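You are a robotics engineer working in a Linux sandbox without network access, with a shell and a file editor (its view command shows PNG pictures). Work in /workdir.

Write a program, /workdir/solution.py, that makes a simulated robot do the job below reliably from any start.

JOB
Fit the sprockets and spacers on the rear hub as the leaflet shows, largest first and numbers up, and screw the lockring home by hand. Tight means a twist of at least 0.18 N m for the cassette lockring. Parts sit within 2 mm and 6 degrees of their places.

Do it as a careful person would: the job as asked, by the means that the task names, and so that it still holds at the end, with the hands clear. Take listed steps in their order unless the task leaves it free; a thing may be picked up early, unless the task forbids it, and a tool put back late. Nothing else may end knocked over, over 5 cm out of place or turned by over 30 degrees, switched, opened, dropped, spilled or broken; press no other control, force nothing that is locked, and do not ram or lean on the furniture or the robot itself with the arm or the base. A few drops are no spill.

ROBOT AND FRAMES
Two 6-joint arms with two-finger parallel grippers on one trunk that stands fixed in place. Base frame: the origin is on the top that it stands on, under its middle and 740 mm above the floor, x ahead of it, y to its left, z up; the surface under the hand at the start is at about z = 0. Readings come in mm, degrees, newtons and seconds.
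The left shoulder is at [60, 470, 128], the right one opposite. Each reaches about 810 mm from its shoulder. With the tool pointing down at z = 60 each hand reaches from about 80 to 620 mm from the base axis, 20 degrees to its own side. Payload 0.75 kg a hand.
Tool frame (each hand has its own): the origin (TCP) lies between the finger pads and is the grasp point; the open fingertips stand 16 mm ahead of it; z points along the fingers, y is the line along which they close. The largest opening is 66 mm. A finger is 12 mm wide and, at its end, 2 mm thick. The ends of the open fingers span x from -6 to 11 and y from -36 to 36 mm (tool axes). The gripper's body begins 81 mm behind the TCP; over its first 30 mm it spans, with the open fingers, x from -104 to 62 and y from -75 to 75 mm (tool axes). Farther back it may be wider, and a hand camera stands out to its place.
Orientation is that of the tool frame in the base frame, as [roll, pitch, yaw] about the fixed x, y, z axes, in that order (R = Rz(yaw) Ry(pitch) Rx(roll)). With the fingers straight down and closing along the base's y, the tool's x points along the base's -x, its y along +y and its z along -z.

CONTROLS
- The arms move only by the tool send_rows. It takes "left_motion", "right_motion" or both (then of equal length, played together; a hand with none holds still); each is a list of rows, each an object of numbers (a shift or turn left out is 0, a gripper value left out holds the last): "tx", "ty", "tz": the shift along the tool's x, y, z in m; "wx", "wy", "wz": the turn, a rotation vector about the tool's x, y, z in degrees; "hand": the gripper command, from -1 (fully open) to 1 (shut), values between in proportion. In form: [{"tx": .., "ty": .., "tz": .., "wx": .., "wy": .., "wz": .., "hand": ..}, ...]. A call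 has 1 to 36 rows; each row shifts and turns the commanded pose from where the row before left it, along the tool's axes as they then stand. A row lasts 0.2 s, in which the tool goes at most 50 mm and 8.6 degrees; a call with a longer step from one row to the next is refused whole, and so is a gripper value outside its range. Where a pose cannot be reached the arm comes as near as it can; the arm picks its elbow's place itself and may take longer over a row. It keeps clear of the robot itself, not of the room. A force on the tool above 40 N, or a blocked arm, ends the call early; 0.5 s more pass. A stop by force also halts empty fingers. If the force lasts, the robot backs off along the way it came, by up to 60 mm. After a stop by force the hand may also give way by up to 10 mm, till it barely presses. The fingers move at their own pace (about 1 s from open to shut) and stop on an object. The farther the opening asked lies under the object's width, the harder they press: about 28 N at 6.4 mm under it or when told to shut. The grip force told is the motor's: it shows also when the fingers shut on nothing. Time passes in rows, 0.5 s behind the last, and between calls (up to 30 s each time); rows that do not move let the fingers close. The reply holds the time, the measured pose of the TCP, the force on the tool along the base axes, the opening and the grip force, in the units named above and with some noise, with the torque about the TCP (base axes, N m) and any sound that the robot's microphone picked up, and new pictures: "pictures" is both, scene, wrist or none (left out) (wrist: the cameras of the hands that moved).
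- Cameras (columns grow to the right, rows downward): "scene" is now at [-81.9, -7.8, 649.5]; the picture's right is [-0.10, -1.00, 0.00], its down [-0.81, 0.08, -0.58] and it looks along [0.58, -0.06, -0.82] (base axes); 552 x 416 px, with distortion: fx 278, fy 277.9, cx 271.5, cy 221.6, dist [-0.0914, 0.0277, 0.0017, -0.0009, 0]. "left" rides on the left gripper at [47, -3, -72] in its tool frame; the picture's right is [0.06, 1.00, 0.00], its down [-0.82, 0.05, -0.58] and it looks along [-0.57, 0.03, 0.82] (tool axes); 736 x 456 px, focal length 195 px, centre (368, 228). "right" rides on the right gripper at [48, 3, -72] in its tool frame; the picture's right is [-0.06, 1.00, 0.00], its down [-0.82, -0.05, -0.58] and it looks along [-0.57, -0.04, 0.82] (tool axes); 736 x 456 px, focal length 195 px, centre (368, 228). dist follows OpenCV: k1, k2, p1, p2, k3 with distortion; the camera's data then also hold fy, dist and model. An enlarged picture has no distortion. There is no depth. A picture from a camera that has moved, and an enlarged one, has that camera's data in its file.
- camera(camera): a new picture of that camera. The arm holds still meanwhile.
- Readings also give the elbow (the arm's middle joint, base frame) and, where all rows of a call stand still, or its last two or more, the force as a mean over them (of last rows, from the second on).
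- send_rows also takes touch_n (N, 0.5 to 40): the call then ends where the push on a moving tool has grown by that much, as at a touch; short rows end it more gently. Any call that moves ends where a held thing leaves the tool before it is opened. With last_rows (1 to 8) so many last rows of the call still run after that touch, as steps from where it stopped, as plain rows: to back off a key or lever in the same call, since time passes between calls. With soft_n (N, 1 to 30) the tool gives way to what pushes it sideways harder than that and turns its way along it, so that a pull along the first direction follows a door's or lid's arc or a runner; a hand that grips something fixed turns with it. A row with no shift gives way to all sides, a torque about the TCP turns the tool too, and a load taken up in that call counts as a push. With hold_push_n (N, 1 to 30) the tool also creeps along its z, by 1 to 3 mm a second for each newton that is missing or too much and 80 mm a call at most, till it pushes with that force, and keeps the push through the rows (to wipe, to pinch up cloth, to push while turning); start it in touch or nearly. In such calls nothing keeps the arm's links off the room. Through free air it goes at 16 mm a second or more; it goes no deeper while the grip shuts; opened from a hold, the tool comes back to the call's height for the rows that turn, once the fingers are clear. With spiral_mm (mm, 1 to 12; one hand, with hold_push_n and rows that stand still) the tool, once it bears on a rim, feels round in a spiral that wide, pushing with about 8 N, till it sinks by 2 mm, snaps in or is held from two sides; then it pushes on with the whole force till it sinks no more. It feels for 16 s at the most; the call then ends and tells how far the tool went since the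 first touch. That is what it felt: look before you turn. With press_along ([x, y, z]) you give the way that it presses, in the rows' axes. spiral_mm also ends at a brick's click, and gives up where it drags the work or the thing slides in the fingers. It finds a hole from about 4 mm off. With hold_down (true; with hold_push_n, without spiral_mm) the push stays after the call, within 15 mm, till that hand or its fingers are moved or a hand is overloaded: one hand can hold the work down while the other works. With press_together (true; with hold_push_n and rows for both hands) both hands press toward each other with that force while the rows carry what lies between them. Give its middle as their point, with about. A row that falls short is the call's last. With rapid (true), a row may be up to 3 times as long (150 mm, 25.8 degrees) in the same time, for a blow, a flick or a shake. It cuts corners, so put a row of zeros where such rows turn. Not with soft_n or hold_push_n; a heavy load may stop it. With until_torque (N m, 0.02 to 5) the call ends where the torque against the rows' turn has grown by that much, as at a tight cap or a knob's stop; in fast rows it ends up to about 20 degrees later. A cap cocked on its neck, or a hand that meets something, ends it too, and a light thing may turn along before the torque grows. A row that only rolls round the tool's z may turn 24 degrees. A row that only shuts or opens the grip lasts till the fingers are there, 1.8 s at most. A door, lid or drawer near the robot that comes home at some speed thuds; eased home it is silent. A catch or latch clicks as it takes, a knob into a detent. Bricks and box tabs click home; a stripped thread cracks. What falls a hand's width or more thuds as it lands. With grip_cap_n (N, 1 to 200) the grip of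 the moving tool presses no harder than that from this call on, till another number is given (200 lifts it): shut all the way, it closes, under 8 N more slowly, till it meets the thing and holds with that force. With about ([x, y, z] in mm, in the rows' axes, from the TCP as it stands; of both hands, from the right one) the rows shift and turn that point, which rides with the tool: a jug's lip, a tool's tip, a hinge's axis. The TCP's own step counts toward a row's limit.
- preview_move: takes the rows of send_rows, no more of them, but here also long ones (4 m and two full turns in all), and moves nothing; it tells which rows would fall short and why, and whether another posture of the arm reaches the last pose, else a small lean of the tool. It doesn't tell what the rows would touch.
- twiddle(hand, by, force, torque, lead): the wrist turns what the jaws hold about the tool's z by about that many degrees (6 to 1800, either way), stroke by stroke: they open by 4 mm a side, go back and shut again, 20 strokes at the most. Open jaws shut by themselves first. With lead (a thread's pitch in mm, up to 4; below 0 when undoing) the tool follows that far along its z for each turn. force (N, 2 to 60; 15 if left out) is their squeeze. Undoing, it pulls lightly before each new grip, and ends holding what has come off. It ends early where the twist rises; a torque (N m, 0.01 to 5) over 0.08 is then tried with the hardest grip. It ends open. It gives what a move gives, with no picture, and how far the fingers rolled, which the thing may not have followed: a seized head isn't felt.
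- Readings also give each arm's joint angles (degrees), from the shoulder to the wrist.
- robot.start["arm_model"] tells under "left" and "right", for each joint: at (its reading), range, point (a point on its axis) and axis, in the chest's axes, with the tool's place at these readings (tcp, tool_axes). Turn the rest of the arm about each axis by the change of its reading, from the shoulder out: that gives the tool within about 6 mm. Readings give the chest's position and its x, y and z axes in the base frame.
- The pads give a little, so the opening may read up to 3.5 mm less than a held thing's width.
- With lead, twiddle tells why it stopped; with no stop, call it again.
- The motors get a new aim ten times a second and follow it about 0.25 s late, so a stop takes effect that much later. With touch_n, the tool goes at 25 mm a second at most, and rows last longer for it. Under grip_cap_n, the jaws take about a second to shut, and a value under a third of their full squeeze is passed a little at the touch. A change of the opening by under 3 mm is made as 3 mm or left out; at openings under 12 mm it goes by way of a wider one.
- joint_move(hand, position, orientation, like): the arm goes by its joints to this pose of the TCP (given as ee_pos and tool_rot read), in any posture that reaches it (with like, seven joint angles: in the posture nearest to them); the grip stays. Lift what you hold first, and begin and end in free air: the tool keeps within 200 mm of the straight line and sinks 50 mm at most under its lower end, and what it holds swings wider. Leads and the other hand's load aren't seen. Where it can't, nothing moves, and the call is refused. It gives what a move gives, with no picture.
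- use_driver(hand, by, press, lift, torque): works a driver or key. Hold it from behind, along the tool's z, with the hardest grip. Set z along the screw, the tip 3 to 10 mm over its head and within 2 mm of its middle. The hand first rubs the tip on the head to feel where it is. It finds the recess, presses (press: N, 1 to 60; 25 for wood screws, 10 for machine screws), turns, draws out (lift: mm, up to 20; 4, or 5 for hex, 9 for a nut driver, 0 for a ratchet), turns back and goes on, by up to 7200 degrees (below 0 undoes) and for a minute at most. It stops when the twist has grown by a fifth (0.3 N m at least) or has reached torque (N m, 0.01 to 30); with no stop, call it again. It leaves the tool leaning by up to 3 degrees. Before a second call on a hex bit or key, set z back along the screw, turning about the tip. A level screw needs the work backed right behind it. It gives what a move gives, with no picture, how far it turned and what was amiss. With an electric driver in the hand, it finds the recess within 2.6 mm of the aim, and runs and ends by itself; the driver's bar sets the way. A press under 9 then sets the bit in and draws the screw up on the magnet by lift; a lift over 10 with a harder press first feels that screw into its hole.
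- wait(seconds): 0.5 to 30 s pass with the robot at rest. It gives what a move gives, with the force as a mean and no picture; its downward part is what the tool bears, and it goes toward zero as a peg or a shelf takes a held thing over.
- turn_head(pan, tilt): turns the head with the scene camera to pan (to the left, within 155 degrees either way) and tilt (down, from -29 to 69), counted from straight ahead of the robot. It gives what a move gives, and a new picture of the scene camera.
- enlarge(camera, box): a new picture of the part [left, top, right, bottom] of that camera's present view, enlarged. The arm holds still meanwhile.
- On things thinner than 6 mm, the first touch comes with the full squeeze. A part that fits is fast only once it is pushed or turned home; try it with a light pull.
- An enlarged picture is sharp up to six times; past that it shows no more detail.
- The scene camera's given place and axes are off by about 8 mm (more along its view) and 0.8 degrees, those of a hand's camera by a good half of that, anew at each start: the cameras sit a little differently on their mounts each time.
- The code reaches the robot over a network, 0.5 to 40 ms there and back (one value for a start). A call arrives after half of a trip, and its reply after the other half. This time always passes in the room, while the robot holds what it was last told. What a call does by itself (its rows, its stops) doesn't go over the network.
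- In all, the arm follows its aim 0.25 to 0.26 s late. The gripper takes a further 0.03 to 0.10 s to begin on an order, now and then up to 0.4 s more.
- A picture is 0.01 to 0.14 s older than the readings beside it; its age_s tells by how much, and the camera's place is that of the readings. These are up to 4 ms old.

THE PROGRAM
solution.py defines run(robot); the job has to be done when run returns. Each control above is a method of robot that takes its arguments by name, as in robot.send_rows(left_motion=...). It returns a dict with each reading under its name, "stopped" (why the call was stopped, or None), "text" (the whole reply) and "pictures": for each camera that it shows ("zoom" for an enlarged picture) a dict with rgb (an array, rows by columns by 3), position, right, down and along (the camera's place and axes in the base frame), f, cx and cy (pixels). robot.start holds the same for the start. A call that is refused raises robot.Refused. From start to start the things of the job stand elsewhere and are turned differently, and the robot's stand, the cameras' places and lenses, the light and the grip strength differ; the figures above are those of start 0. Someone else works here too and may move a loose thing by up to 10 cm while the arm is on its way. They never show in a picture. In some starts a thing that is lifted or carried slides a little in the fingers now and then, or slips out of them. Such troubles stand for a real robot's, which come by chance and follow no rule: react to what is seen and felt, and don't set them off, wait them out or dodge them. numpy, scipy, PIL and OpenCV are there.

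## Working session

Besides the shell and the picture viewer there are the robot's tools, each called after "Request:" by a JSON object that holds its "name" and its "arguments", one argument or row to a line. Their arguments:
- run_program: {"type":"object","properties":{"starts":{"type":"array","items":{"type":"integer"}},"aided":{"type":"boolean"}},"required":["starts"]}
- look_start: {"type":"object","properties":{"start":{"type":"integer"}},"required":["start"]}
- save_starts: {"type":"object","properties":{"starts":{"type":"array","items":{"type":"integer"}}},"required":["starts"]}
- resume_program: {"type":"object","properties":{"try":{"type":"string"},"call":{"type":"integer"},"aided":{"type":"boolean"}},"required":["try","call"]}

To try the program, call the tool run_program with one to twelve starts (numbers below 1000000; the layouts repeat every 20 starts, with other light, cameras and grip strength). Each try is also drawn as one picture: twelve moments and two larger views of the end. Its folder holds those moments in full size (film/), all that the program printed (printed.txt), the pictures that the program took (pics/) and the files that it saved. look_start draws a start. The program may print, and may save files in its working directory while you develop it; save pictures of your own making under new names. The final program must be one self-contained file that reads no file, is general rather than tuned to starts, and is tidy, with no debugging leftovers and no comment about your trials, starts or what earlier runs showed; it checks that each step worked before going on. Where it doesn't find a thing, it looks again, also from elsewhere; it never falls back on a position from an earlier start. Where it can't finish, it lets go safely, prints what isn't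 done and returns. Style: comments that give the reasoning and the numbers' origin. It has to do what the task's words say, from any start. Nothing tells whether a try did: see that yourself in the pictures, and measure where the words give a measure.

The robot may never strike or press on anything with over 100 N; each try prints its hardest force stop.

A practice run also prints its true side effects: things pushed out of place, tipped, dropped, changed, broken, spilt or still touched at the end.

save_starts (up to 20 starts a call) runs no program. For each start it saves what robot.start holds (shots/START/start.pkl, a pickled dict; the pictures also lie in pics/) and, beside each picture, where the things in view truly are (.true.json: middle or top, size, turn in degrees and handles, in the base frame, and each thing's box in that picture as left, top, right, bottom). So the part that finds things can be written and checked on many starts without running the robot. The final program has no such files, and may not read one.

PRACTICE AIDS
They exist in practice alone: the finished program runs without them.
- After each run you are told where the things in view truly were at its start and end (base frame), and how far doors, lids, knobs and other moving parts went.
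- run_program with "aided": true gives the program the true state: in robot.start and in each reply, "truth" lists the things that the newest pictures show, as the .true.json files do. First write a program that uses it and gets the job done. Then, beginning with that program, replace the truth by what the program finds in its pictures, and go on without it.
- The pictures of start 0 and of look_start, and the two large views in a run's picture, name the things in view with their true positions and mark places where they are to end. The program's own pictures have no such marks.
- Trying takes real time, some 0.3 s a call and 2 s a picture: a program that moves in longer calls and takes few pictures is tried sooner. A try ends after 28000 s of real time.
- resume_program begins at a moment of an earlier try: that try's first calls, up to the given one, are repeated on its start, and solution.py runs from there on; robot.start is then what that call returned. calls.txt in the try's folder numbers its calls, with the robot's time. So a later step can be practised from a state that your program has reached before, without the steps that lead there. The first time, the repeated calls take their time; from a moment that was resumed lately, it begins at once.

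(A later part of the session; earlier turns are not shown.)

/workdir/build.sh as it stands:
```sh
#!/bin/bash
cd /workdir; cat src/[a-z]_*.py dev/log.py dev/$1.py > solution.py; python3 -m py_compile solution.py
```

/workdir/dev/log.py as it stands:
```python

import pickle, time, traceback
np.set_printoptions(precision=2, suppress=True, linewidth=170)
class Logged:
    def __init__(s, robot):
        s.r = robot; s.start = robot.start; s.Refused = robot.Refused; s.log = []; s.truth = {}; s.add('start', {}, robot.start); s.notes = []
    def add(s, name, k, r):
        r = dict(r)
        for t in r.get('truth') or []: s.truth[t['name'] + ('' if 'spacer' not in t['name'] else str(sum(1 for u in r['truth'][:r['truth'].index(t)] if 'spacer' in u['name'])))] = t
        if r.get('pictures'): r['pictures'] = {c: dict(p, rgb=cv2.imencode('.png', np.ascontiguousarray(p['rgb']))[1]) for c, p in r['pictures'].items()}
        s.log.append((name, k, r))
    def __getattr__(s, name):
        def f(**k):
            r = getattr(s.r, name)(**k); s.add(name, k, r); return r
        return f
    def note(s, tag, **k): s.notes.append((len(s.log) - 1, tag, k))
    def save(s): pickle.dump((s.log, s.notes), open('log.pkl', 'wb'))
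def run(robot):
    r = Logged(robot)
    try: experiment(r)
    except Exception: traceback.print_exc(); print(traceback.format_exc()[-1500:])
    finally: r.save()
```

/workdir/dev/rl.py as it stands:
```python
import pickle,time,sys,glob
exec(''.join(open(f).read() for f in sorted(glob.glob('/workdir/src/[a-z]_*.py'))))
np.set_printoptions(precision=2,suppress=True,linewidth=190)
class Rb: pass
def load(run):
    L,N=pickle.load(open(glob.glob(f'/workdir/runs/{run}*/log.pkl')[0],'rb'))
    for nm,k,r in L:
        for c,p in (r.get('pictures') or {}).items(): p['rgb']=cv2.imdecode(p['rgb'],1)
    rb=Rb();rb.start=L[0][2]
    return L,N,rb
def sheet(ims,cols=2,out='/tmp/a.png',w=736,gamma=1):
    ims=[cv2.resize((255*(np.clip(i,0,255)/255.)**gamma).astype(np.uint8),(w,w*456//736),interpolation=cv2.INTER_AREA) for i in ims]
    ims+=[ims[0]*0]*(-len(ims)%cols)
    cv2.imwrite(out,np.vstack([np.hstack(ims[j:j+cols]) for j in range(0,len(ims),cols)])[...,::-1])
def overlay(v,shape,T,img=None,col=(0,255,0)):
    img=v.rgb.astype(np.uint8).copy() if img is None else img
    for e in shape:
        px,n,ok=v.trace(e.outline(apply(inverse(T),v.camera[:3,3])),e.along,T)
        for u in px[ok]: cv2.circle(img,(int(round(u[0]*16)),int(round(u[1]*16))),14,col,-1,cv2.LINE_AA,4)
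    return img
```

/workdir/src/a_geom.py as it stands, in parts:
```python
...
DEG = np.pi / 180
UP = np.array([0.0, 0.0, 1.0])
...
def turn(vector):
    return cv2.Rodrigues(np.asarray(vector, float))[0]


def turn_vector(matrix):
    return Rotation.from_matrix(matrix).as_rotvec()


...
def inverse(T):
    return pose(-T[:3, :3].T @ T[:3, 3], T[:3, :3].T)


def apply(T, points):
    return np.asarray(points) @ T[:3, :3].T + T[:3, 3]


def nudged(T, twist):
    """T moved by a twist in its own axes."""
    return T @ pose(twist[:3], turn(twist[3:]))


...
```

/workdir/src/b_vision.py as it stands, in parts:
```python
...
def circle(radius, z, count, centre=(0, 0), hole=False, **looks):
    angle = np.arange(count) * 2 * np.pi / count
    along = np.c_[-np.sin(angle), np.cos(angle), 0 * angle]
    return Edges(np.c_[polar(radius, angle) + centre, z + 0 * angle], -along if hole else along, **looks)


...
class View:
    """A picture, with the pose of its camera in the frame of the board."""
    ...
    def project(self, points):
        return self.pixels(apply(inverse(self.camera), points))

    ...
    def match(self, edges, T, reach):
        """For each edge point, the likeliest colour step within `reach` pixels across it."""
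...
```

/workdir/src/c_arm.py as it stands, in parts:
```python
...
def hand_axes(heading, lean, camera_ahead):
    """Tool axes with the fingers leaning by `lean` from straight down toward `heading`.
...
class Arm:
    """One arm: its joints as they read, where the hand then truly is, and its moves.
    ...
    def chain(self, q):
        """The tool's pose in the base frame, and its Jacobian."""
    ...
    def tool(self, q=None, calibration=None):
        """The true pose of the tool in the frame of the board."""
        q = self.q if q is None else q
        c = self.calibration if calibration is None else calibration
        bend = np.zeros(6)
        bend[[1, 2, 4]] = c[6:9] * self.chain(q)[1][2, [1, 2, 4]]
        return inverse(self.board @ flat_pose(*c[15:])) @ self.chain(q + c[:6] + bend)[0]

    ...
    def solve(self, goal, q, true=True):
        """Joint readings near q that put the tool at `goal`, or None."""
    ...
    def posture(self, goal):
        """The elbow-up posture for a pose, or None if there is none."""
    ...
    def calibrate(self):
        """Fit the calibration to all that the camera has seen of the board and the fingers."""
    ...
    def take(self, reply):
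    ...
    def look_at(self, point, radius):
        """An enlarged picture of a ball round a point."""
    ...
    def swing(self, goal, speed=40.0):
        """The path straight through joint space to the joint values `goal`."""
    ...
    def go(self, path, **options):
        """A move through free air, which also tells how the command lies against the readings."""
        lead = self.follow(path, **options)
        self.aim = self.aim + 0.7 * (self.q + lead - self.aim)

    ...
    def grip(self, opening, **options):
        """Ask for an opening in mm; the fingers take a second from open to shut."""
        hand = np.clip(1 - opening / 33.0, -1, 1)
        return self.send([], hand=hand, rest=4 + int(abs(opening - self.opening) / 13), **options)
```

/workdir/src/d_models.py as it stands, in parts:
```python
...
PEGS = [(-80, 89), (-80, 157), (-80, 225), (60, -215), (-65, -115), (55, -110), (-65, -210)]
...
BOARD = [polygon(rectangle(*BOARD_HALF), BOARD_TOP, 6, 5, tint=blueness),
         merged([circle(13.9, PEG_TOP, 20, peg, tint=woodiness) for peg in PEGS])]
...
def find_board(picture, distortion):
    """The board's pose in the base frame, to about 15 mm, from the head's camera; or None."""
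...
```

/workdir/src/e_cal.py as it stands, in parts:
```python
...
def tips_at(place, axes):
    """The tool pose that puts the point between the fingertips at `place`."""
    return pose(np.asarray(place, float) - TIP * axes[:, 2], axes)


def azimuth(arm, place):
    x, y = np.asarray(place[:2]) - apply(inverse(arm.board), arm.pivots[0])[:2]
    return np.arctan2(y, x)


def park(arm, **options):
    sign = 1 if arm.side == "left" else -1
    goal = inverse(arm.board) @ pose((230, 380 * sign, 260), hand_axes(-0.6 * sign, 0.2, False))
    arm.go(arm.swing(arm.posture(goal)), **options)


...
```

```bash
cd /workdir; cat > /tmp/v.py <<'E'
exec(open('/workdir/dev/rl.py').read())
for run in ('010_start0','010_start4'):
    L,N,rb=load(run);a=Arm(rb,'right')
    C=a.chain(a.q)[0];E=[];az=azimuth(a,(330,40));Rz=turn(UP*az)
    for i,(nm,k,r) in enumerate(L):
        if nm!='send_rows' or 'right_motion' not in k: continue
        for row in k['right_motion']:
            C=nudged(C,np.array([row.get(x,0) for x in('tx','ty','tz','wx','wy','wz')])*[1000,1000,1000,DEG,DEG,DEG])
        a.take(r); T=a.chain(a.q)[0]; E.append(np.r_[(T[:3,3]-C[:3,3])@Rz,turn_vector(T[:3,:3]@C[:3,:3].T)@Rz/DEG])
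    E=np.array(E);np.set_printoptions(precision=1,linewidth=250)
    print(run,len(E));n=len(E)-128-144
    for j in range(3): print('back',j,E[n:n+128:2,j][:40]);print('end ',j,E[n+1:n+128:2,j][:40])
    print('rot',E[n+1:n+128:16,3:].T)
    print('slow z',E[n+130:n+144,2],E[n+178:n+192,2])
print(L[20][2]['text'])
E
python3 /tmp/v.py
```

```text
010_start0 275
back 0 [ 2.   0.7  0.4 -0.1  0.8  0.3  0.9  1.3 -0.  -0.6  1.   0.7  0.1  0.9  1.   0.5  1.   0.5  1.4  1.3  0.9  0.3 -0.1  0.2 -0.4  0.2  1.2  1.3  2.   2.7  2.1  2.5  3.3  4.1  2.8  3.7  3.4  2.1  2.3  1.8]
end  0 [2.5 1.2 1.3 1.7 2.  1.4 2.2 1.5 1.6 1.2 2.  1.4 1.2 1.4 2.  2.1 1.3 1.3 2.3 1.5 1.7 0.8 1.4 1.6 1.  2.1 2.6 2.3 2.8 3.8 3.5 4.4 4.8 5.3 4.3 3.9 3.7 3.1 3.1 1.8]
back 1 [-0.5  1.3 -1.2 -0.   1.9 -0.6  0.6 -0.6  1.   0.5 -1.6  0.4 -1.5 -2.4  0.2 -1.   0.6 -1.9 -0.8 -0.9 -1.  -2.6 -1.2 -3.1 -1.9 -1.7 -2.3 -3.8 -2.9 -4.1 -5.  -1.5 -2.9 -2.2 -3.2 -4.3 -3.7 -3.9 -5.9 -4.3]
end  1 [ 0.4  1.6 -0.6 -0.2  1.9 -0.6  0.8  0.2  1.4  1.2 -1.   0.4 -1.  -1.8  0.2 -1.6  0.5 -1.4 -1.2 -1.2 -1.5 -1.9 -1.  -2.1 -1.4 -1.2 -1.6 -2.7 -2.8 -2.9 -3.5 -1.2 -2.3 -1.9 -2.8 -5.1 -3.8 -4.1 -6.1 -4.5]
back 2 [ -6.6  -6.   -7.9  -6.3 -11.1  -5.5 -11.   -6.2 -11.   -6.3  -6.2  -5.2  -8.1  -9.3 -11.9  -6.1  -6.3  -6.2 -15.7 -10.2 -10.2 -10.3  -4.7  -9.2  -5.6  -5.4  -3.9  -1.9  -0.4  -1.8   0.    2.5   1.7  -2.    3.6  -2.1  -5.2  -5.2  -5.1  -6.6]
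end  2 [ -5.3 -11.   -6.7  -3.6  -6.5  -5.5  -9.5  -9.3  -6.1  -3.5  -6.6  -6.6  -6.3  -6.7  -6.5  -4.6 -10.6  -5.4  -9.8 -11.8  -8.5  -8.7  -3.4  -8.7  -1.7  -0.6  -0.1   0.    1.5  -0.2   4.2   2.3   2.7  -2.9   3.7  -3.6  -4.6  -4.7  -5.8  -6.2]
rot [[-0.  -0.3 -0.4 -0.2 -0.3 -0.3 -0.3 -0.3]
 [ 0.8  0.8  1.2  0.6  0.9  1.2  0.8  0.5]
 [-0.3  0.2  0.2 -0.   0.1 -0.1  0.1 -0.1]]
slow z [13.4 13.6 14.  14.3 14.5 12.  12.2 11.9 10.2 10.4 10.7  7.6  7.9  8.2] [14.  14.2 14.4 14.8 15.  15.1 15.2 13.  13.2 13.4 12.  12.2 12.4 12.7]
010_start4 275
back 0 [ 1.8  0.8  1.8  1.1  3.1  1.9  2.8  1.2  1.6  0.9  1.   0.8  1.2  1.8  0.1  0.8  1.  -0.3  1.6  1.6  0.4 -0.3  1.   0.3  1.1  1.2  0.5  2.   1.7  1.6  2.5  2.1  3.   3.1  2.   3.   3.4  1.8  1.8  1.2]
end  0 [3.5 2.8 3.6 2.1 4.  2.7 3.6 3.2 2.9 1.4 2.4 2.4 1.8 2.2 2.5 2.5 1.3 1.9 2.2 1.8 1.7 0.8 1.4 1.9 1.6 2.2 2.4 3.2 3.1 3.9 4.4 3.9 4.1 4.6 3.9 4.1 3.4 3.4 2.6 2.9]
back 1 [-1.1  0.2  1.   1.9  0.6 -1.  -2.2 -0.2 -0.7 -1.2  0.9 -0.6  0.4  0.1  1.4  1.1  1.1 -0.8  0.8 -1.5 -0.6  0.4 -0.7 -0.6  0.4 -1.3 -0.6 -1.2 -3.5 -0.4 -1.2 -1.  -1.  -0.4 -0.7 -1.6 -0.4 -1.7 -0.2  0.1]
end  1 [-0.4  0.8  1.   2.4  0.6 -0.5 -0.9  0.6 -0.1 -0.6  0.8  0.1  0.2  0.3  1.6  1.7  1.1 -0.1  0.8 -1.3 -0.   0.7 -0.3  0.2  0.5 -0.8 -0.2 -0.8 -1.5 -1.  -0.9 -1.1 -0.6 -0.3 -0.1 -0.9 -0.3 -1.1 -0.1  0.8]
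back 2 [-10.5  -8.9  -7.8  -8.1 -11.4  -7.2  -8.7  -8.1 -12.9  -4.3 -13.7  -8.6  -6.1 -10.5 -14.9  -7.4  -6.   -6.7 -11.5  -5.8 -11.6  -8.1  -5.4 -11.7 -11.3  -5.5  -6.   -4.4  -2.8  -0.8   0.8   0.4   0.7  -4.5   1.   -1.3  -2.3  -0.2   3.5  -0.7]
end  2 [ -8.4  -7.6  -4.6  -8.9 -11.   -6.1 -10.3  -8.   -6.8  -7.6  -9.   -7.6  -6.7  -9.8  -7.1  -6.   -6.4  -7.1 -10.4  -9.1 -10.5  -2.9  -6.9  -9.3  -3.6  -3.    1.1  -2.3   2.6   1.3   5.3   6.4   0.8  -4.2   0.2  -2.6  -2.5   1.6   1.3   0.3]
rot [[-0.3 -0.  -0.2 -0.3 -0.1 -0.3 -0.1 -0.1]
 [ 0.9  0.9  1.   0.7  1.1  1.   1.2  0.9]
 [ 0.  -0.2  0.1  0.3  0.2  0.2  0.1  0.2]]
slow z [8.5 8.8 9.3 9.6 9.6 7.  7.3 7.7 8.2 8.6 9.  9.3 9.3 9.5] [13.3 13.  13.2 12.7 12.9 13.1 11.9 12.  12.1 12.3 12.4 11.3 11.5 11.7]
clock: 35.7
left_ee_pos: [228.0, 382.3, 259.4]
left_tool_rot: [-179.5, 12.1, 145.9]
left_force: [-0.3, -0.6, 1.0]
left_mean force: [0.3, -0.59, 0.31]
left_moment: [0.01, 0.02, -0.01]
left_opening: 66.0
left_gripper_force: 0.0
left_joint angles: [25.1, -39.8, 0.0, 118.6, 2.4, 89.3, -8.9]
left_elbow: [-71.8, 531.9, 397.0]
right_ee_pos: [323.4, 38.2, 223.3]
right_tool_rot: [179.7, -29.4, 37.4]
right_force: [2.9, 10.6, 4.0]
right_mean force: [3.42, 8.56, 3.22]
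right_moment: [-0.15, 0.16, -0.03]
right_opening: 66.0
right_gripper_force: 0.0
right_joint angles: [67.6, 26.5, 0.0, 58.2, -15.5, 70.2, -147.7]
right_elbow: [131.1, -296.9, 370.1]
right joints allow a turn about the tool's z of: [320.0, -20.0]
chest position: [0.0, 0.0, 128.0]
chest axes: [[1.0, 0.0, 0.0], [0.0, 1.0, 0.0], [0.0, 0.0, 1.0]]
head pan, tilt: [7.7, 68.8]
```

```bash
cd /workdir; cat > /tmp/v.py <<'E'
exec(open('/workdir/dev/rl.py').read())
for run in ('010_start4',):
    L,N,rb=load(run);a=Arm(rb,'right')
    C=a.chain(a.q)[0];E=[];az=azimuth(a,(330,40));Rz=turn(UP*az)
    for i,(nm,k,r) in enumerate(L):
        if nm!='send_rows' or 'right_motion' not in k: continue
        for row in k['right_motion']:
            C=nudged(C,np.array([row.get(x,0) for x in('tx','ty','tz','wx','wy','wz')])*[1000,1000,1000,DEG,DEG,DEG])
        a.take(r); qc=a.solve(C,a.q,False)
        if 3<i<28: print(i,'qc',qc/DEG,'q',a.q/DEG,np.array(r['right_joint angles'])[a.JOINTS],'e',(qc-a.q)/DEG)
print(L[6][1])
E
python3 /tmp/v.py; head -c 1500 runs/010_start4/calls.txt | tail -c 900
```

```text
4 qc [  67.48   26.49   58.82  -15.58   69.7  -147.72] q [  67.41   26.5    58.91  -15.71   69.98 -147.73] [  67.4   26.5   58.9  -15.7   69.9 -147.8] e [ 0.07 -0.   -0.1   0.13 -0.28  0.01]
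5 qc [  67.36   25.25   57.42  -15.27   71.22 -148.06] q [  67.36   26.41   57.27  -15.63   71.46 -148.06] [  67.3   26.5   57.1  -15.6   71.5 -148.1] e [ 0.   -1.16  0.15  0.36 -0.24  0.  ]
6 qc [  67.37   24.99   59.77  -15.48   69.21 -147.47] q [  67.35   26.41   58.85  -15.62   69.6  -147.67] [  67.4   26.5   58.8  -15.6   69.6 -147.7] e [ 0.01 -1.42  0.91  0.15 -0.4   0.2 ]
7 qc [  67.64   25.55   56.43  -15.34   71.95 -147.97] q [  67.73   26.32   56.62  -15.56   72.05 -147.86] [  67.8   26.4   56.4  -15.6   72.2 -147.9] e [-0.09 -0.77 -0.19  0.22 -0.1  -0.11]
8 qc [  67.65   25.25   58.84  -15.54   69.92 -147.38] q [  67.76   26.4    58.22  -15.71   70.19 -147.27] [  67.8   26.4   58.2  -15.7   70.2 -147.3] e [-0.12 -1.16  0.62  0.17 -0.27 -0.11]
9 qc [  67.43   25.63   56.52  -15.26   71.74 -148.14] q [  67.56   26.67   56.06  -15.38   72.15 -148.11] [  67.5   26.7   56.   -15.3   72.2 -148.1] e [-0.13 -1.05  0.46  0.12 -0.41 -0.02]
10 qc [  67.44   25.33   58.92  -15.46   69.71 -147.54] q [  67.55   26.67   57.48  -15.53   70.45 -147.63] [  67.6   26.7   57.4  -15.5   70.5 -147.6] e [-0.11 -1.34  1.45  0.08 -0.75  0.09]
11 qc [  67.34   25.73   56.67  -15.24   71.47 -148.16] q [  67.59   26.62   56.52  -15.42   71.77 -147.98] [  67.6   26.7   56.4  -15.4   71.8 -148. ] e [-0.25 -0.89  0.14  0.19 -0.3  -0.19]
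12 qc [  67.34   25.45   59.05  -15.44   69.45 -147.57] q [  67.57   26.62   58.56  -15.42   69.81 -147.74] [  67.6   26.7   58.5  -15.4   69.8 -147.7] e [-0.23 -1.17  0.49 -0.02 -0.35  0.17]
13 qc [  67.26   25.22   57.08  -15.19   71.55 -148.28] q [  67.36   26.63   56.69  -15.42   71.71 -148.22] [  67.4   26.7   56.6  -15.4   71.8 -148.2] e [-0.11 -1.41  0.39  0.23 -0.16 -0.06]
14 qc [  67.26   24.93   59.46  -15.39   69.53 -147.68] q [  67.39   26.56   58.67  -15.71   69.81 -147.52] [  67.4   26.6   58.5  -15.7   69.9 -147.6] e [-0.13 -1.63  0.79  0.32 -0.28 -0.16]
15 qc [  67.6    25.59   56.57  -15.34   71.76 -147.97] q [  67.49   26.55   56.19  -15.35   72.02 -147.92] [  67.5   26.6   56.1  -15.4   72.1 -147.9] e [ 0.1  -0.95  0.39  0.02 -0.26 -0.04]
16 qc [  67.6    25.3    58.97  -15.53   69.73 -147.37] q [  67.53   26.59   57.8   -15.46   70.52 -147.44] [  67.5   26.6   57.8  -15.5   70.5 -147.5] e [ 0.07 -1.29  1.18 -0.07 -0.79  0.07]
17 qc [  67.5    25.26   57.41  -15.33   71.25 -147.93] q [  67.26   26.59   56.64  -15.32   71.74 -148.1 ] [  67.3   26.6   56.7  -15.3   71.7 -148.1] e [ 0.23 -1.32  0.77 -0.01 -0.49  0.17]
18 qc [  67.5    24.99   59.76  -15.54   69.24 -147.34] q [  67.33   26.56   58.88  -15.37   69.63 -147.56] [  67.3   26.6   58.9  -15.3   69.6 -147.6] e [ 0.17 -1.56  0.88 -0.17 -0.39  0.23]
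19 qc [  67.59   25.45   56.75  -15.33   71.73 -147.97] q [  67.64   26.48   56.32  -15.54   72.29 -148.16] [  67.6   26.5   56.2  -15.5   72.3 -148.2] e [-0.05 -1.03  0.42  0.21 -0.56  0.19]
20 qc [  67.59   25.16   59.14  -15.53   69.7  -147.37] q [  67.65   26.47   58.32  -15.57   70.06 -147.64] [  67.6   26.5   58.2  -15.5   70.2 -147.7] e [-0.06 -1.31  0.83  0.04 -0.36  0.27]
21 qc [  67.38   25.43   56.58  -15.23   71.86 -148.22] q [  67.34   26.43   57.1   -15.37   71.57 -148.2 ] [  67.3   26.5   57.   -15.4   71.6 -148.2] e [ 0.05 -1.01 -0.52  0.15  0.29 -0.02]
22 qc [  67.39   25.13   58.99  -15.42   69.82 -147.63] q [  67.36   26.46   57.88  -15.38   70.53 -147.63] [  67.4   26.5   57.9  -15.4   70.5 -147.7] e [ 0.03 -1.33  1.11 -0.04 -0.7  -0.  ]
23 qc [  67.31   25.72   56.31  -15.19   71.82 -148.3 ] q [  67.28   26.43   55.81  -15.47   72.35 -148.28] [  67.3   26.5   55.7  -15.4   72.4 -148.3] e [ 0.02 -0.71  0.51  0.27 -0.54 -0.02]
24 qc [  67.31   25.42   58.72  -15.39   69.78 -147.7 ] q [  67.28   26.4    58.33  -15.48   70.19 -147.74] [  67.3   26.4   58.3  -15.5   70.2 -147.8] e [ 0.03 -0.98  0.4   0.09 -0.41  0.04]
25 qc [  67.36   25.36   57.18  -15.26   71.33 -148.1 ] q [  67.55   26.4    57.78  -15.6    71.17 -147.87] [  67.6   26.4   57.8  -15.6   71.2 -147.9] e [-0.19 -1.04 -0.59  0.34  0.16 -0.23]
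26 qc [  67.37   25.09   59.55  -15.46   69.32 -147.51] q [  67.57   26.3    59.09  -15.86   69.62 -147.45] [  67.6   26.4   59.   -15.8   69.7 -147.5] e [-0.2  -1.21  0.46  0.4  -0.3  -0.05]
27 qc [  67.37   25.49   56.88  -15.25   71.51 -148.14] q [  67.4    26.22   57.13  -15.55   71.51 -148.31] [  67.4   26.4   56.9  -15.5   71.6 -148.3] e [-0.03 -0.73 -0.25  0.3  -0.01  0.17]
{'right_motion': [{'tx': -0.004999916941639356, 'ty': -3.5614820689033874e-08, 'tz': 0.008660238988178918, 'wx': -2.2815570295729197e-06, 'wy': -2.931965151585483e-06, 'wz': -2.903151410738576e-06}, {}, {}]}
end_rows
32 55.2 s send_rows
33 56.5 s send_rows
34 58.5 s send_rows
35 59.8 s send_rows
36 61.7 s send_rows
37 63.0 s send_rows
38 65.2 s send_rows
39 66.5 s send_rows
40 68.6 s send_rows
41 69.9 s send_rows
42 72.0 s send_rows
43 73.4 s send_rows
44 75.5 s send_rows
45 76.8 s send_rows
46 79.0 s send_rows
47 80.3 s send_rows
48 82.4 s send_rows
49 83.7 s send_rows
50 85.9 s send_rows
51 87.2 s send_rows
52 89.3 s send_rows
53 90.7 s send_rows
54 95.7 s send_rows
55 97.0 s send_rows
56 102.0 s send_rows
57 103.3 s send_rows
58 108.2 s send_rows
59 109.6 s send_rows
60 114.5 s send_rows
61 115.8 s send_rows
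62 120.8 s send_rows
63 122.1 s send_rows
64 127.1 s send_rows
65 128.4 s send_rows
66 133.4 s send_rows
67 134.7 s send_rows
68 139.6 s send_rows
69 140.9 s send_rows
70 142.1 s send_rows
71 143.4 s send_rows
72 144.5 s send_rows
73 145.8 s send_rows
74 147.0 s send_rows
75 148.3 s s
```

```bash
cd /workdir; cat > /tmp/v.py <<'E'
exec(open('/workdir/dev/rl.py').read())
for run in ('010_start0',):
    L,N,rb=load(run);a=Arm(rb,'right')
    C=a.chain(a.q)[0];E=[];az=azimuth(a,(330,40));Rz=turn(UP*az);p=None
    for i,(nm,k,r) in enumerate(L):
        if nm!='send_rows' or 'right_motion' not in k: continue
        for row in k['right_motion']:
            C=nudged(C,np.array([row.get(x,0) for x in('tx','ty','tz','wx','wy','wz')])*[1000,1000,1000,DEG,DEG,DEG])
        a.take(r); qc=a.solve(C,a.q,False)
        if 134<i<149 or 150<i<165 or 182<i<197: print(i,'dqc',(qc-p)/DEG,np.array(r['right_joint angles'])[a.JOINTS],np.array(r['right_ee_pos']),np.array(r['right_tool_rot']),r['right_force'])
        p=qc
E
python3 /tmp/v.py
```

```text
135 dqc [ 0.   -0.01  0.07 -0.01 -0.06  0.02] [  67.1   27.1   53.6  -15.1   73.6 -149.4] [328.4  36.7 242.9] [179.7 -29.7  37.5] [3.6, 5.6, 4.0]
136 dqc [ 0.   -0.01  0.07 -0.01 -0.06  0.02] [  67.1   27.1   53.7  -15.1   73.5 -149.4] [328.3  36.7 242.8] [179.7 -29.7  37.5] [0.4, 3.7, 0.6]
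137 dqc [ 0.   -0.01  0.07 -0.01 -0.06  0.02] [  67.1   27.1   53.7  -15.1   73.5 -149.4] [328.5  36.9 242.9] [179.8 -29.8  37.4] [1.9, 4.5, 2.7]
138 dqc [ 0.   -0.01  0.07 -0.01 -0.06  0.02] [  67.1   27.1   53.7  -15.1   73.4 -149.4] [328.4  36.9 242.9] [179.7 -29.8  37.4] [1.5, 3.1, 2.3]
139 dqc [ 0.   -0.01  0.07 -0.01 -0.06  0.02] [  67.1   27.1   53.7  -15.1   73.4 -149.4] [328.4  36.9 242.8] [179.7 -29.8  37.4] [1.8, 2.7, 2.5]
140 dqc [ 0.   -0.01  0.07 -0.01 -0.06  0.02] [  67.1   27.1   54.2  -15.2   73.1 -149.1] [328.7  36.9 240. ] [179.7 -29.6  37.4] [3.3, 7.1, 3.8]
141 dqc [ 0.   -0.01  0.07 -0.01 -0.06  0.02] [  67.1   27.1   54.3  -15.2   73.  -149.1] [328.7  36.9 239.9] [179.7 -29.6  37.4] [2.2, 5.3, 2.0]
142 dqc [ 0.   -0.01  0.07 -0.01 -0.06  0.02] [  67.1   27.1   54.4  -15.2   72.8 -149.1] [328.9  37.4 239.3] [179.7 -29.7  37.4] [2.7, 6.4, 4.1]
143 dqc [ 0.   -0.01  0.07 -0.01 -0.06  0.02] [  67.1   27.    54.8  -15.2   72.6 -149.1] [328.5  37.1 237.3] [179.6 -29.6  37.5] [2.8, 8.3, 4.5]
144 dqc [ 0.   -0.01  0.07 -0.01 -0.06  0.02] [  67.1   27.    54.8  -15.2   72.6 -149. ] [328.5  37.  237.2] [179.7 -29.6  37.4] [2.6, 6.0, 2.8]
145 dqc [ 0.   -0.01  0.07 -0.01 -0.06  0.02] [  67.1   27.    54.8  -15.2   72.6 -149. ] [328.5  37.  237.2] [179.6 -29.6  37.4] [2.0, 4.6, 1.1]
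146 dqc [ 0.   -0.01  0.07 -0.01 -0.06  0.02] [  67.1   27.    55.4  -15.2   72.3 -149. ] [328.1  36.5 233.8] [179.5 -29.3  37.5] [4.5, 9.2, 3.7]
147 dqc [ 0.   -0.01  0.07 -0.01 -0.06  0.02] [  67.1   27.    55.4  -15.2   72.3 -148.9] [328.1  36.4 233.8] [179.5 -29.3  37.5] [4.0, 9.5, 3.0]
148 dqc [ 0.   -0.01  0.07 -0.01 -0.06  0.02] [  67.1   27.    55.5  -15.2   72.3 -148.9] [328.   36.4 233.8] [179.5 -29.3  37.5] [4.2, 9.1, 2.5]
151 dqc [ 0.   -0.08  0.12 -0.01 -0.04  0.02] [  67.1   27.9   53.8  -15.2   73.4 -149.2] [329.3  38.4 234. ] [179.2 -29.1  37.6] [4.8, 12.4, 4.1]
152 dqc [ 0.   -0.08  0.12 -0.01 -0.04  0.02] [  67.1   27.6   54.   -15.2   73.4 -149.2] [328.6  37.5 235.2] [179.3 -29.1  37.5] [5.2, 11.1, 4.8]
153 dqc [ 0.   -0.08  0.12 -0.01 -0.04  0.02] [  67.1   27.6   54.1  -15.2   73.2 -149.2] [328.6  37.6 234.8] [179.3 -29.1  37.6] [5.0, 12.1, 3.5]
154 dqc [ 0.   -0.07  0.12 -0.01 -0.04  0.02] [  67.1   27.6   54.2  -15.2   73.2 -149.2] [328.6  37.6 234.9] [179.3 -29.1  37.6] [5.3, 11.9, 4.2]
155 dqc [ 0.   -0.07  0.12 -0.01 -0.04  0.02] [  67.1   27.5   54.6  -15.2   73.  -149.2] [328.4  37.2 234. ] [179.3 -29.1  37.6] [5.2, 12.7, 3.8]
156 dqc [ 0.   -0.07  0.12 -0.01 -0.04  0.02] [  67.1   27.4   54.6  -15.2   73.  -149. ] [328.4  37.2 234. ] [179.4 -29.1  37.5] [4.4, 10.4, 2.9]
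157 dqc [ 0.   -0.07  0.12 -0.01 -0.04  0.02] [  67.1   27.3   54.8  -15.2   72.9 -149. ] [328.1  36.7 234.1] [179.3 -29.1  37.5] [5.5, 11.4, 3.7]
158 dqc [ 0.   -0.07  0.12 -0.01 -0.04  0.02] [  67.1   27.3   54.8  -15.2   72.9 -149. ] [328.1  36.7 234.2] [179.4 -29.1  37.5] [4.3, 11.9, 2.8]
159 dqc [ 0.   -0.07  0.12 -0.01 -0.04  0.02] [  67.1   27.3   54.8  -15.2   72.9 -149. ] [328.1  36.5 234.4] [179.4 -29.1  37.5] [5.0, 11.5, 3.2]
160 dqc [ 0.   -0.07  0.12 -0.01 -0.04  0.02] [  67.1   27.1   55.1  -15.2   72.9 -149. ] [327.7  35.6 234.1] [179.3 -29.1  37.5] [5.6, 12.6, 4.7]
161 dqc [ 0.   -0.07  0.12 -0.01 -0.04  0.02] [  67.1   27.1   55.2  -15.2   72.9 -149. ] [327.6  35.5 234.2] [179.3 -29.1  37.5] [4.4, 11.0, 4.7]
162 dqc [ 0.   -0.07  0.12 -0.01 -0.04  0.02] [  67.1   27.    55.2  -15.2   72.8 -149. ] [327.6  35.5 234.3] [179.3 -29.1  37.5] [5.0, 9.0, 2.4]
163 dqc [ 0.   -0.07  0.12 -0.01 -0.04  0.02] [  67.1   27.    55.2  -15.2   72.8 -149. ] [327.5  35.4 234.4] [179.3 -29.1  37.5] [4.5, 9.4, 3.1]
164 dqc [ 0.   -0.07  0.12 -0.01 -0.04  0.02] [  67.1   26.8   55.7  -15.2   72.5 -149. ] [327.2  34.9 233.2] [179.3 -29.   37.6] [4.7, 11.3, 2.7]
183 dqc [ 0.   -0.01  0.07 -0.01 -0.06  0.02] [  67.5   26.9   53.8  -15.1   73.5 -149.1] [325.3  38.2 243.5] [179.8 -29.8  37.6] [1.8, 5.9, 2.8]
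184 dqc [ 0.   -0.01  0.07 -0.01 -0.06  0.02] [  67.4   26.9   53.8  -15.1   73.4 -149.1] [325.3  38.1 243.4] [179.8 -29.8  37.6] [1.7, 5.2, 3.4]
185 dqc [ 0.   -0.01  0.07 -0.01 -0.06  0.02] [  67.4   26.9   53.8  -15.2   73.4 -149.1] [325.3  38.1 243.3] [179.8 -29.8  37.6] [1.0, 1.8, 2.4]
186 dqc [ 0.   -0.01  0.07 -0.01 -0.06  0.02] [  67.4   26.9   53.9  -15.2   73.3 -149.1] [325.5  38.5 243.4] [179.9 -29.9  37.5] [1.9, 5.8, 3.5]
187 dqc [ 0.   -0.01  0.07 -0.01 -0.06  0.02] [  67.4   26.9   53.9  -15.2   73.2 -149.1] [325.6  38.5 243.3] [179.9 -29.9  37.5] [1.6, 4.6, 2.9]
188 dqc [ 0.   -0.01  0.07 -0.01 -0.06  0.02] [  67.4   26.9   53.9  -15.2   73.2 -149.1] [325.6  38.5 243.1] [179.9 -29.9  37.5] [2.4, 5.5, 3.3]
189 dqc [ 0.   -0.01  0.07 -0.01 -0.06  0.02] [  67.4   26.9   54.   -15.2   73.2 -149.1] [325.3  38.2 242.9] [179.9 -29.9  37.5] [0.6, 3.9, 3.4]
190 dqc [ 0.   -0.01  0.07 -0.01 -0.06  0.02] [  67.4   26.9   54.4  -15.2   72.8 -149. ] [325.5  38.6 240.4] [179.8 -29.8  37.6] [2.7, 7.1, 2.6]
191 dqc [ 0.   -0.01  0.07 -0.01 -0.06  0.02] [  67.4   26.9   54.5  -15.2   72.8 -149. ] [325.5  38.6 240.3] [179.8 -29.8  37.6] [2.4, 6.3, 3.6]
192 dqc [ 0.   -0.01  0.07 -0.01 -0.06  0.02] [  67.4   26.9   54.5  -15.2   72.8 -149. ] [325.5  38.5 240.2] [179.8 -29.8  37.6] [2.1, 6.5, 3.4]
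193 dqc [ 0.   -0.01  0.07 -0.01 -0.06  0.02] [  67.4   26.9   54.8  -15.2   72.6 -148.8] [325.6  38.2 238.5] [179.9 -29.7  37.4] [3.9, 7.0, 3.2]
194 dqc [ 0.   -0.01  0.07 -0.01 -0.06  0.02] [  67.4   26.9   54.8  -15.2   72.6 -148.8] [325.6  38.2 238.4] [179.9 -29.7  37.5] [2.8, 5.9, 2.9]
195 dqc [ 0.   -0.01  0.07 -0.01 -0.06  0.02] [  67.4   26.9   54.8  -15.2   72.6 -148.8] [325.6  38.1 238.3] [179.8 -29.7  37.5] [3.0, 6.9, 2.7]
196 dqc [ 0.   -0.01  0.07 -0.01 -0.06  0.02] [  67.4   26.9   54.9  -15.2   72.6 -148.8] [325.6  38.2 238.3] [179.9 -29.7  37.4] [2.0, 4.4, 1.9]
```

```bash
cd /workdir; cat > dev/x1.py <<'E'
def experiment(robot):
    m, board = find_board(robot.start['pictures']['scene'], robot.start['pictures']['scene']['dist'])
    L, R = Arm(robot, 'left'), Arm(robot, 'right')
    for a in (L, R): a.board = board; park(a)
    for a in (L, R):
        calibrate(a); c = a.calibration
        print(c[:6] / DEG, c[6:9] * 1e5, c[9:12], c[12:15] / DEG, c[15:18], c[18] / DEG)
        robot.note('cal', side=a.side, c=c.copy(), board=board, mount=a.mount, fits=a.board_fits)
        s = 1 if a is L else -1
        a.go(a.swing(a.posture(tips_at((-10, 165 * s, 110), hand_axes(azimuth(a, (30, 0)) + s * 25 * DEG, 25 * DEG, True)))))
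        for o in (66, 50, 34, 20):
            a.grip(o); v = a.look_at(apply(a.tool(), (0, 0, 10)), 35); robot.note('fingers', side=a.side, o=a.opening, cam=v.camera, tool=a.tool())
        a.grip(66)
        park(a)
    for hd, o in ((0, 66), (-90, 66), (-90, 20), (-45, 40), (-135, 40)):
        L.grip(o)
        L.go(L.swing(L.posture(tips_at((-80, 70, 190), hand_axes(hd * DEG, 0, False)))))
        R.go(R.swing(R.posture(tips_at((-100, -90, 180), hand_axes(80 * DEG, 50 * DEG, False)))))
        v = R.look_at(apply(L.tool(), (0, 0, -10)), 35); robot.note('side', o=L.opening, cam=v.camera, tool=L.tool())
    park(R); park(L); L.grip(66)
E
./build.sh x1
```

```text
(no output)
```

Request:
{"name": "run_program", "arguments": {
  "starts": [0,4],
  "aided": true
}}

```text
start 0: the program ran to its end; ended at 161 s after 77 calls; force stops 0; side effects: none; picture: runs/011_start0/film.png
truly, at the start (base frame, mm): sprocket cluster middle [385.0, 195.0, 54.0], turned -90.0 degrees; spacer ring middle [260.0, 245.0, 50.0], turned -90.0 degrees; seventeen-tooth sprocket middle [400.0, -195.0, 49.0], turned -90.0 degrees; spacer ring middle [260.0, 177.0, 50.0], turned -90.0 degrees; fifteen-tooth sprocket middle [275.0, -95.0, 49.0], turned -90.0 degrees; spacer ring middle [260.0, 109.0, 50.0], turned -90.0 degrees; thirteen-tooth sprocket middle [395.0, -90.0, 49.0], turned -90.0 degrees; collared sprocket middle [275.0, -190.0, 51.0], turned -90.0 degrees; cassette lockring middle [258.0, 20.0, 37.0], turned -90.0 degrees; rear hub middle [370.0, 20.0, 92.0], turned -90.0 degrees; cassette work board middle [340.0, 20.0, 26.0], turned -90.0 degrees; cassette leaflet middle [609.0, 77.0, 133.0], turned -84.0 degrees
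truly, at the end (base frame, mm): sprocket cluster middle [385.0, 195.0, 54.0], turned -90.0 degrees; spacer ring middle [260.0, 245.0, 50.0], turned -90.0 degrees; seventeen-tooth sprocket middle [400.0, -195.0, 49.0], turned -90.0 degrees; spacer ring middle [260.0, 177.0, 50.0], turned -90.0 degrees; fifteen-tooth sprocket middle [275.0, -95.0, 49.0], turned -90.0 degrees; spacer ring middle [260.0, 109.0, 50.0], turned -90.0 degrees; thirteen-tooth sprocket middle [395.0, -90.0, 49.0], turned -90.0 degrees; collared sprocket middle [275.0, -190.0, 51.0], turned -90.0 degrees; cassette lockring middle [258.0, 20.0, 37.0], turned -90.0 degrees; rear hub middle [370.0, 20.0, 92.0], turned -90.0 degrees
left 226 0.57 [ 7.16 -0.18  9.21] [ 3.74 -1.84  2.52] [0.05]
left 175 0.55 [-0.88 -1.59  2.06] [-0.19 -0.78  0.26] [1.2  0.81]
left 198 0.62 [ 1.5  -2.61 -2.07] [-0.13 -0.18 -0.04] [2.65 1.59 1.34]
left 183 0.73 [ 2.99  1.19 -0.85] [ 0.34 -0.13 -0.29] [2.74 1.9  1.18 2.01]
left 291 0.72 [ 0.87 -1.38 -0.22] [-0.25  0.03 -0.2 ] [2.66 2.05 2.54 2.04 1.62]
left 118 0.56 [ 0.76  0.21 -0.18] [-0.08  0.01  0.08] [2.23 2.68 3.37 2.41 3.32 3.91]
left 221 0.58 [ 0.62 -2.34 -0.07] [-0.25 -0.16 -0.08] [2.71 2.52 4.18 2.6  3.72 3.98 3.32]
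[-0.14  0.08 -0.06  0.39  3.54 -3.11] [0.42 1.46 0.23] [-2.46 -5.32 10.88] [ 0.24 -0.19 -0.05] [-9.78  3.27  1.57] 0.1868911821853094
right 241 0.62 [ 7.06 -0.31  2.59] [-2.33 -5.37  3.09] [0.1]
right 226 0.74 [-0.99  1.63  0.99] [ 0.2  -0.92 -0.76] [0.46 0.35]
right 237 0.77 [-2.04 -2.61 -2.04] [0.08 0.32 0.21] [1.62 1.25 1.02]
right 164 0.66 [-0.94  0.98 -1.59] [0.53 0.1  0.24] [2.27 2.03 1.53 2.3 ]
right 288 0.72 [-1.    3.23  1.84] [ 0.31 -0.12 -0.04] [2.83 3.   4.52 2.93 1.65]
right 167 0.69 [-0.89  0.89 -1.25] [ 0.06  0.05 -0.17] [3.73 3.33 5.79 3.31 3.07 4.28]
right 239 0.63 [ 0.55 -1.52  0.39] [-0.14  0.19  0.12] [4.67 5.38 5.26 4.78 3.93 4.27 4.92]
[ 0.37 -0.05 -0.6  -3.34 -1.13  6.17] [-1.89  1.47  2.25] [-1.17 -0.46  2.96] [-0.09 -0.17  0.01] [13.58 -1.35  0.28] -0.7805780893595932

start 4: the program ran to its end; ended at 161 s after 77 calls; force stops 0; side effects: none; picture: runs/011_start4/film.png
truly, at the start (base frame, mm): sprocket cluster middle [285.0, 195.0, 54.0], turned -90.0 degrees; spacer ring middle [160.0, 245.0, 50.0], turned -90.0 degrees; seventeen-tooth sprocket middle [300.0, -195.0, 49.0], turned -90.0 degrees; spacer ring middle [160.0, 177.0, 50.0], turned -90.0 degrees; fifteen-tooth sprocket middle [175.0, -95.0, 49.0], turned -90.0 degrees; spacer ring middle [160.0, 109.0, 50.0], turned -90.0 degrees; thirteen-tooth sprocket middle [295.0, -90.0, 49.0], turned -90.0 degrees; collared sprocket middle [175.0, -190.0, 51.0], turned -90.0 degrees; cassette lockring middle [158.0, 20.0, 37.0], turned -90.0 degrees; rear hub middle [270.0, 20.0, 92.0], turned -90.0 degrees; cassette work board middle [240.0, 20.0, 26.0], turned -90.0 degrees; cassette leaflet middle [517.0, 79.0, 133.0], turned -85.0 degrees
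truly, at the end (base frame, mm): sprocket cluster middle [285.0, 195.0, 54.0], turned -90.0 degrees; spacer ring middle [160.0, 245.0, 50.0], turned -90.0 degrees; seventeen-tooth sprocket middle [300.0, -195.0, 49.0], turned -90.0 degrees; spacer ring middle [160.0, 177.0, 50.0], turned -90.0 degrees; fifteen-tooth sprocket middle [175.0, -95.0, 49.0], turned -90.0 degrees; spacer ring middle [160.0, 109.0, 50.0], turned -90.0 degrees; thirteen-tooth sprocket middle [295.0, -90.0, 49.0], turned -90.0 degrees; collared sprocket middle [175.0, -190.0, 51.0], turned -90.0 degrees; cassette lockring middle [158.0, 20.0, 37.0], turned -90.0 degrees; rear hub middle [270.0, 20.0, 92.0], turned -90.0 degrees; spares tin middle [560.0, -465.0, 28.0], turned -96.0 degrees; abrasives box middle [560.0, 505.0, 35.0], turned -86.0 degrees; cassette work board middle [240.0, 20.0, 26.0], turned -90.0 degrees
left 271 0.72 [ 1.62  9.   -1.3 ] [-1.02 -0.49  0.81] [0.04]
left 183 0.47 [-3.33 -0.6  -3.46] [ 0.1  -0.13 -0.02] [1.   1.17]
left 193 0.57 [-1.34 -0.79 -0.08] [-0.03  0.06  0.12] [1.16 1.46 0.78]
left 202 0.80 [ 0.9  -0.05 -1.98] [ 0.13 -0.12 -0.26] [1.96 1.97 0.6  2.11]
left 297 0.76 [ 1.1  -0.01  0.23] [0.   0.01 0.  ] [1.8  2.11 1.45 2.4  1.11]
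left 155 0.71 [ 0.21 -0.88 -0.39] [-0.15 -0.05  0.02] [1.79 2.12 1.48 2.66 0.96 1.03]
left 221 0.61 [ 0.79 -2.76 -0.63] [-0.4  -0.11 -0.1 ] [2.06 2.4  2.82 2.59 1.15 1.69 3.18]
[-0.01  0.79 -1.17 -0.39 -0.16 -1.03] [ 1.29 -0.71 -1.86] [ 2.09 -2.2  -7.06] [-0.36 -0.2  -0.14] [-3.3   6.86  0.05] 0.031729005044709276
right 245 0.62 [ -4.72  -0.49 -12.95] [0.7  1.06 2.11] [0.13]
right 217 0.57 [3.04 3.   1.65] [-1.01  0.07  0.12] [0.68 0.89]
right 229 0.72 [-0.32 -1.97 -0.78] [-0.1   0.03 -0.09] [1.18 0.64 0.83]
right 161 0.65 [-3.14  0.27 -1.9 ] [-0.14  0.28  0.31] [1.25 0.75 0.85 2.23]
right 262 0.67 [ 0.02 -0.96  0.22] [0.22 0.05 0.13] [1.92 1.79 1.89 3.44 1.72]
right 186 0.76 [-0.75 -0.86  0.25] [-0.03  0.2   0.02] [2.78 1.6  2.35 3.58 2.64 3.03]
right 206 0.59 [ 0.29 -2.6  -0.57] [-0.32 -0.11 -0.04] [2.93 2.3  2.88 3.39 3.17 3.74 2.37]
[-0.32  0.9  -0.17  1.16  0.23  0.67] [ 2.07 -1.37 -1.06] [  6.7    0.05 -10.74] [-0.45  0.98  0.66] [-10.31  10.55  -2.96] 0.17862212117666793
```

```bash
cd /workdir; cat > /tmp/v.py <<'E'
exec(open('/workdir/dev/rl.py').read())
L,N,rb=load('011_start4');ims=[]
for i,tag,k in N:
    if tag=='side':
        v=View(L[i][2]['pictures']['zoom'],k['cam']);im=(255*(v.rgb/255)**.5).astype(np.uint8)
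        for s in(-1,1):
            for p in ((-5,0,16),(5,0,16),(0,0,0)):
                u=v.project(apply(k['tool'],np.array(p)+[0,s*k['o']/2,0]));cv2.circle(im,tuple(int(x) for x in u),2,(255,0,0),-1)
        ims.append(im)
sheet(ims[:4])
E
python3 /tmp/v.py
```

```text
(no output)
```

View /tmp/a.png

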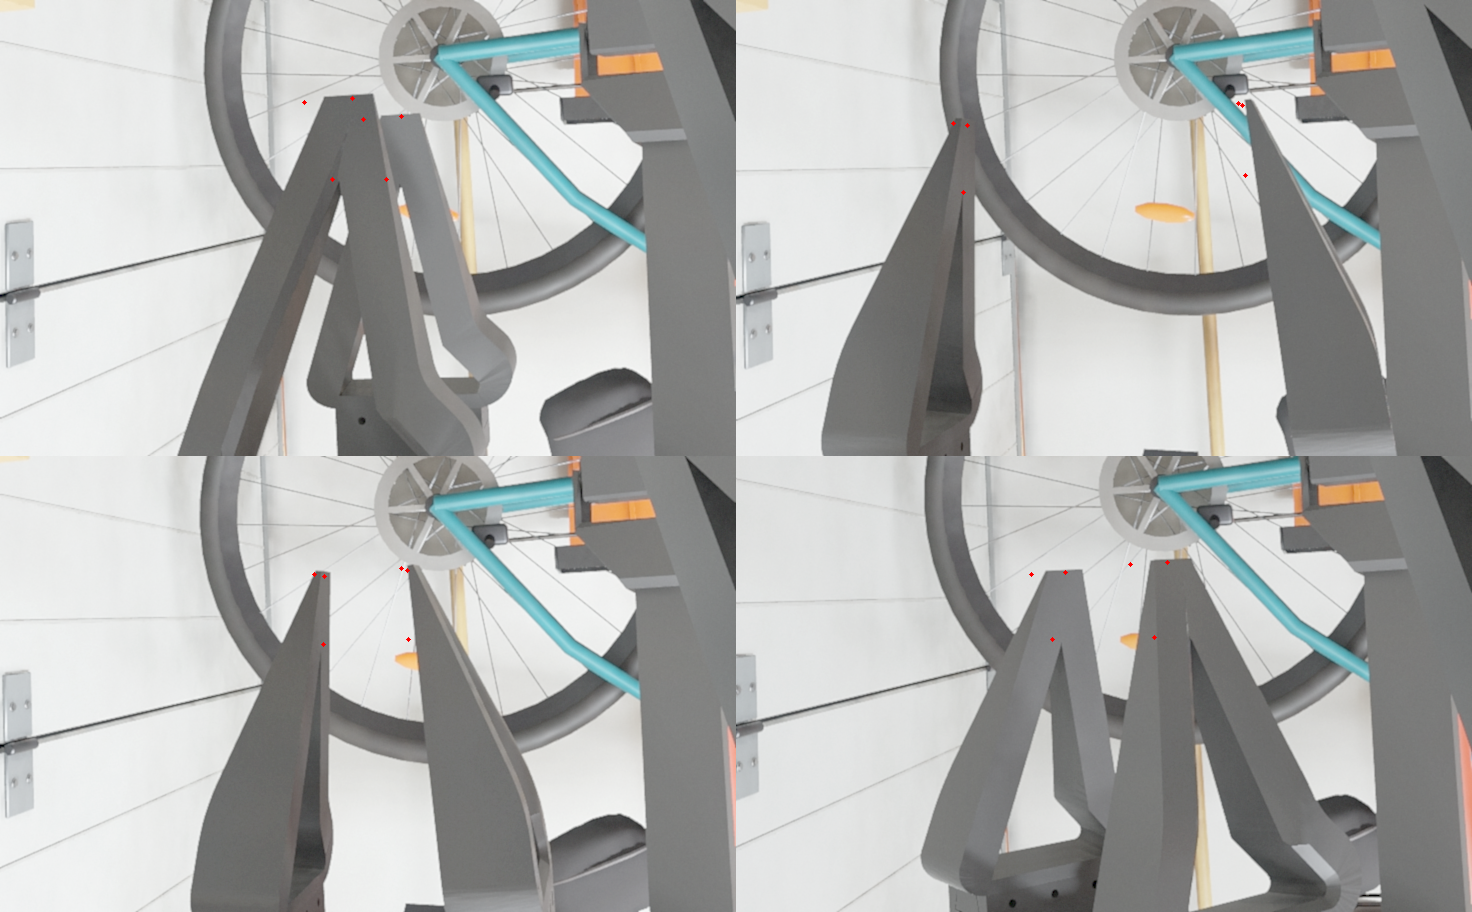

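```bash
cd /workdir; cat > /tmp/v.py <<'E'
exec(open('/workdir/dev/rl.py').read())
res={}
for run in ('007_start3','007_start9'):
    L=pickle.load(open(f'/workdir/runs/{run}/log.pkl','rb'));PO=pickle.load(open(f'/workdir/runs/{run}/poses2.pkl','rb'))
    for i,T in PO.items():
        if 90<i<215 or i in (38,221): continue
        nm,k,r=L[i];v=View(r['pictures'][k['camera']],inverse(T))
        for g,e in enumerate(BOARD):
            P,px,n,_=v.match(e,np.eye(4),2.5)
            if not len(P): continue
            m=np.sum((px-v.project(P))*n,1); eye=v.camera[:3,3]
            if g==0:
                key=np.where(abs(P[:,0])>129,np.where(P[:,0]>0,'x+','x-'),np.where(P[:,1]>0,'y+','y-'))
                near=np.where(abs(P[:,0])>129,(eye[0]-P[:,0])*np.sign(P[:,0])>0,(eye[1]-P[:,1])*np.sign(P[:,1])>0)
            else:
                c=np.array(PEGS)[np.argmin(np.linalg.norm(P[:,None,:2]-np.array(PEGS),axis=2),1)];d=eye[:2]-P[:,:2]
                near=np.sum((P[:,:2]-c)*d,1)>0;key=['peg']*len(P)
            for a,b,x,p in zip(key,near,m,P): res.setdefault((str(a),bool(b),int(np.linalg.norm(p-eye)//120)),[]).append(x)
for k in sorted(res):
    if len(res[k])>40: print(k,len(res[k]),np.percentile(res[k],[25,50,75]))
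L,N,rb=load('011_start4')
c=[k for i,t,k in N if t=='cal'][0]; cams=[r['pictures']['left'] for nm,k,r in L if nm=='camera' and k['camera']=='left']
ims=[]
for j in (0,4,5,6):
    v=View(cams[j],c['fits'][j][1]);ims.append(overlay(v,BOARD,np.eye(4)))
sheet(ims)
E
python3 /tmp/v.py
```

```text
('peg', False, 0) 74 [-0.56 -0.14  0.96]
('peg', False, 1) 801 [-0.29  0.1   0.76]
('peg', False, 2) 788 [-0.3  -0.02  0.39]
('peg', False, 3) 282 [-0.46 -0.13  0.21]
('peg', True, 0) 55 [-0.87 -0.59  2.61]
('peg', True, 1) 702 [-0.37  1.48  2.22]
('peg', True, 2) 687 [-0.24  0.34  1.03]
('peg', True, 3) 220 [0.03 0.41 0.94]
('x+', False, 1) 430 [-0.56 -0.35 -0.1 ]
('x+', False, 2) 2020 [-0.38 -0.2  -0.04]
('x+', False, 3) 594 [-0.41 -0.23 -0.07]
('x+', False, 4) 91 [-0.28 -0.12  0.02]
('x-', False, 1) 546 [-1.48 -1.2  -1.01]
('x-', False, 2) 941 [-1.01 -0.74 -0.55]
('x-', False, 3) 337 [-0.84 -0.59 -0.48]
('y+', False, 1) 163 [-0.99 -0.63 -0.3 ]
('y+', False, 2) 155 [-0.6  -0.43 -0.07]
('y+', False, 3) 273 [-0.33 -0.13 -0.02]
('y+', False, 4) 77 [-1.88 -0.4   0.25]
('y-', False, 1) 313 [-1.16 -0.98 -0.84]
('y-', False, 2) 71 [-1.15 -0.91 -0.69]
('y-', False, 3) 374 [-0.5  -0.36 -0.12]
('y-', False, 4) 55 [-1.27 -0.51 -0.08]
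('y-', True, 1) 49 [-1.53 -1.27 -1.13]
```

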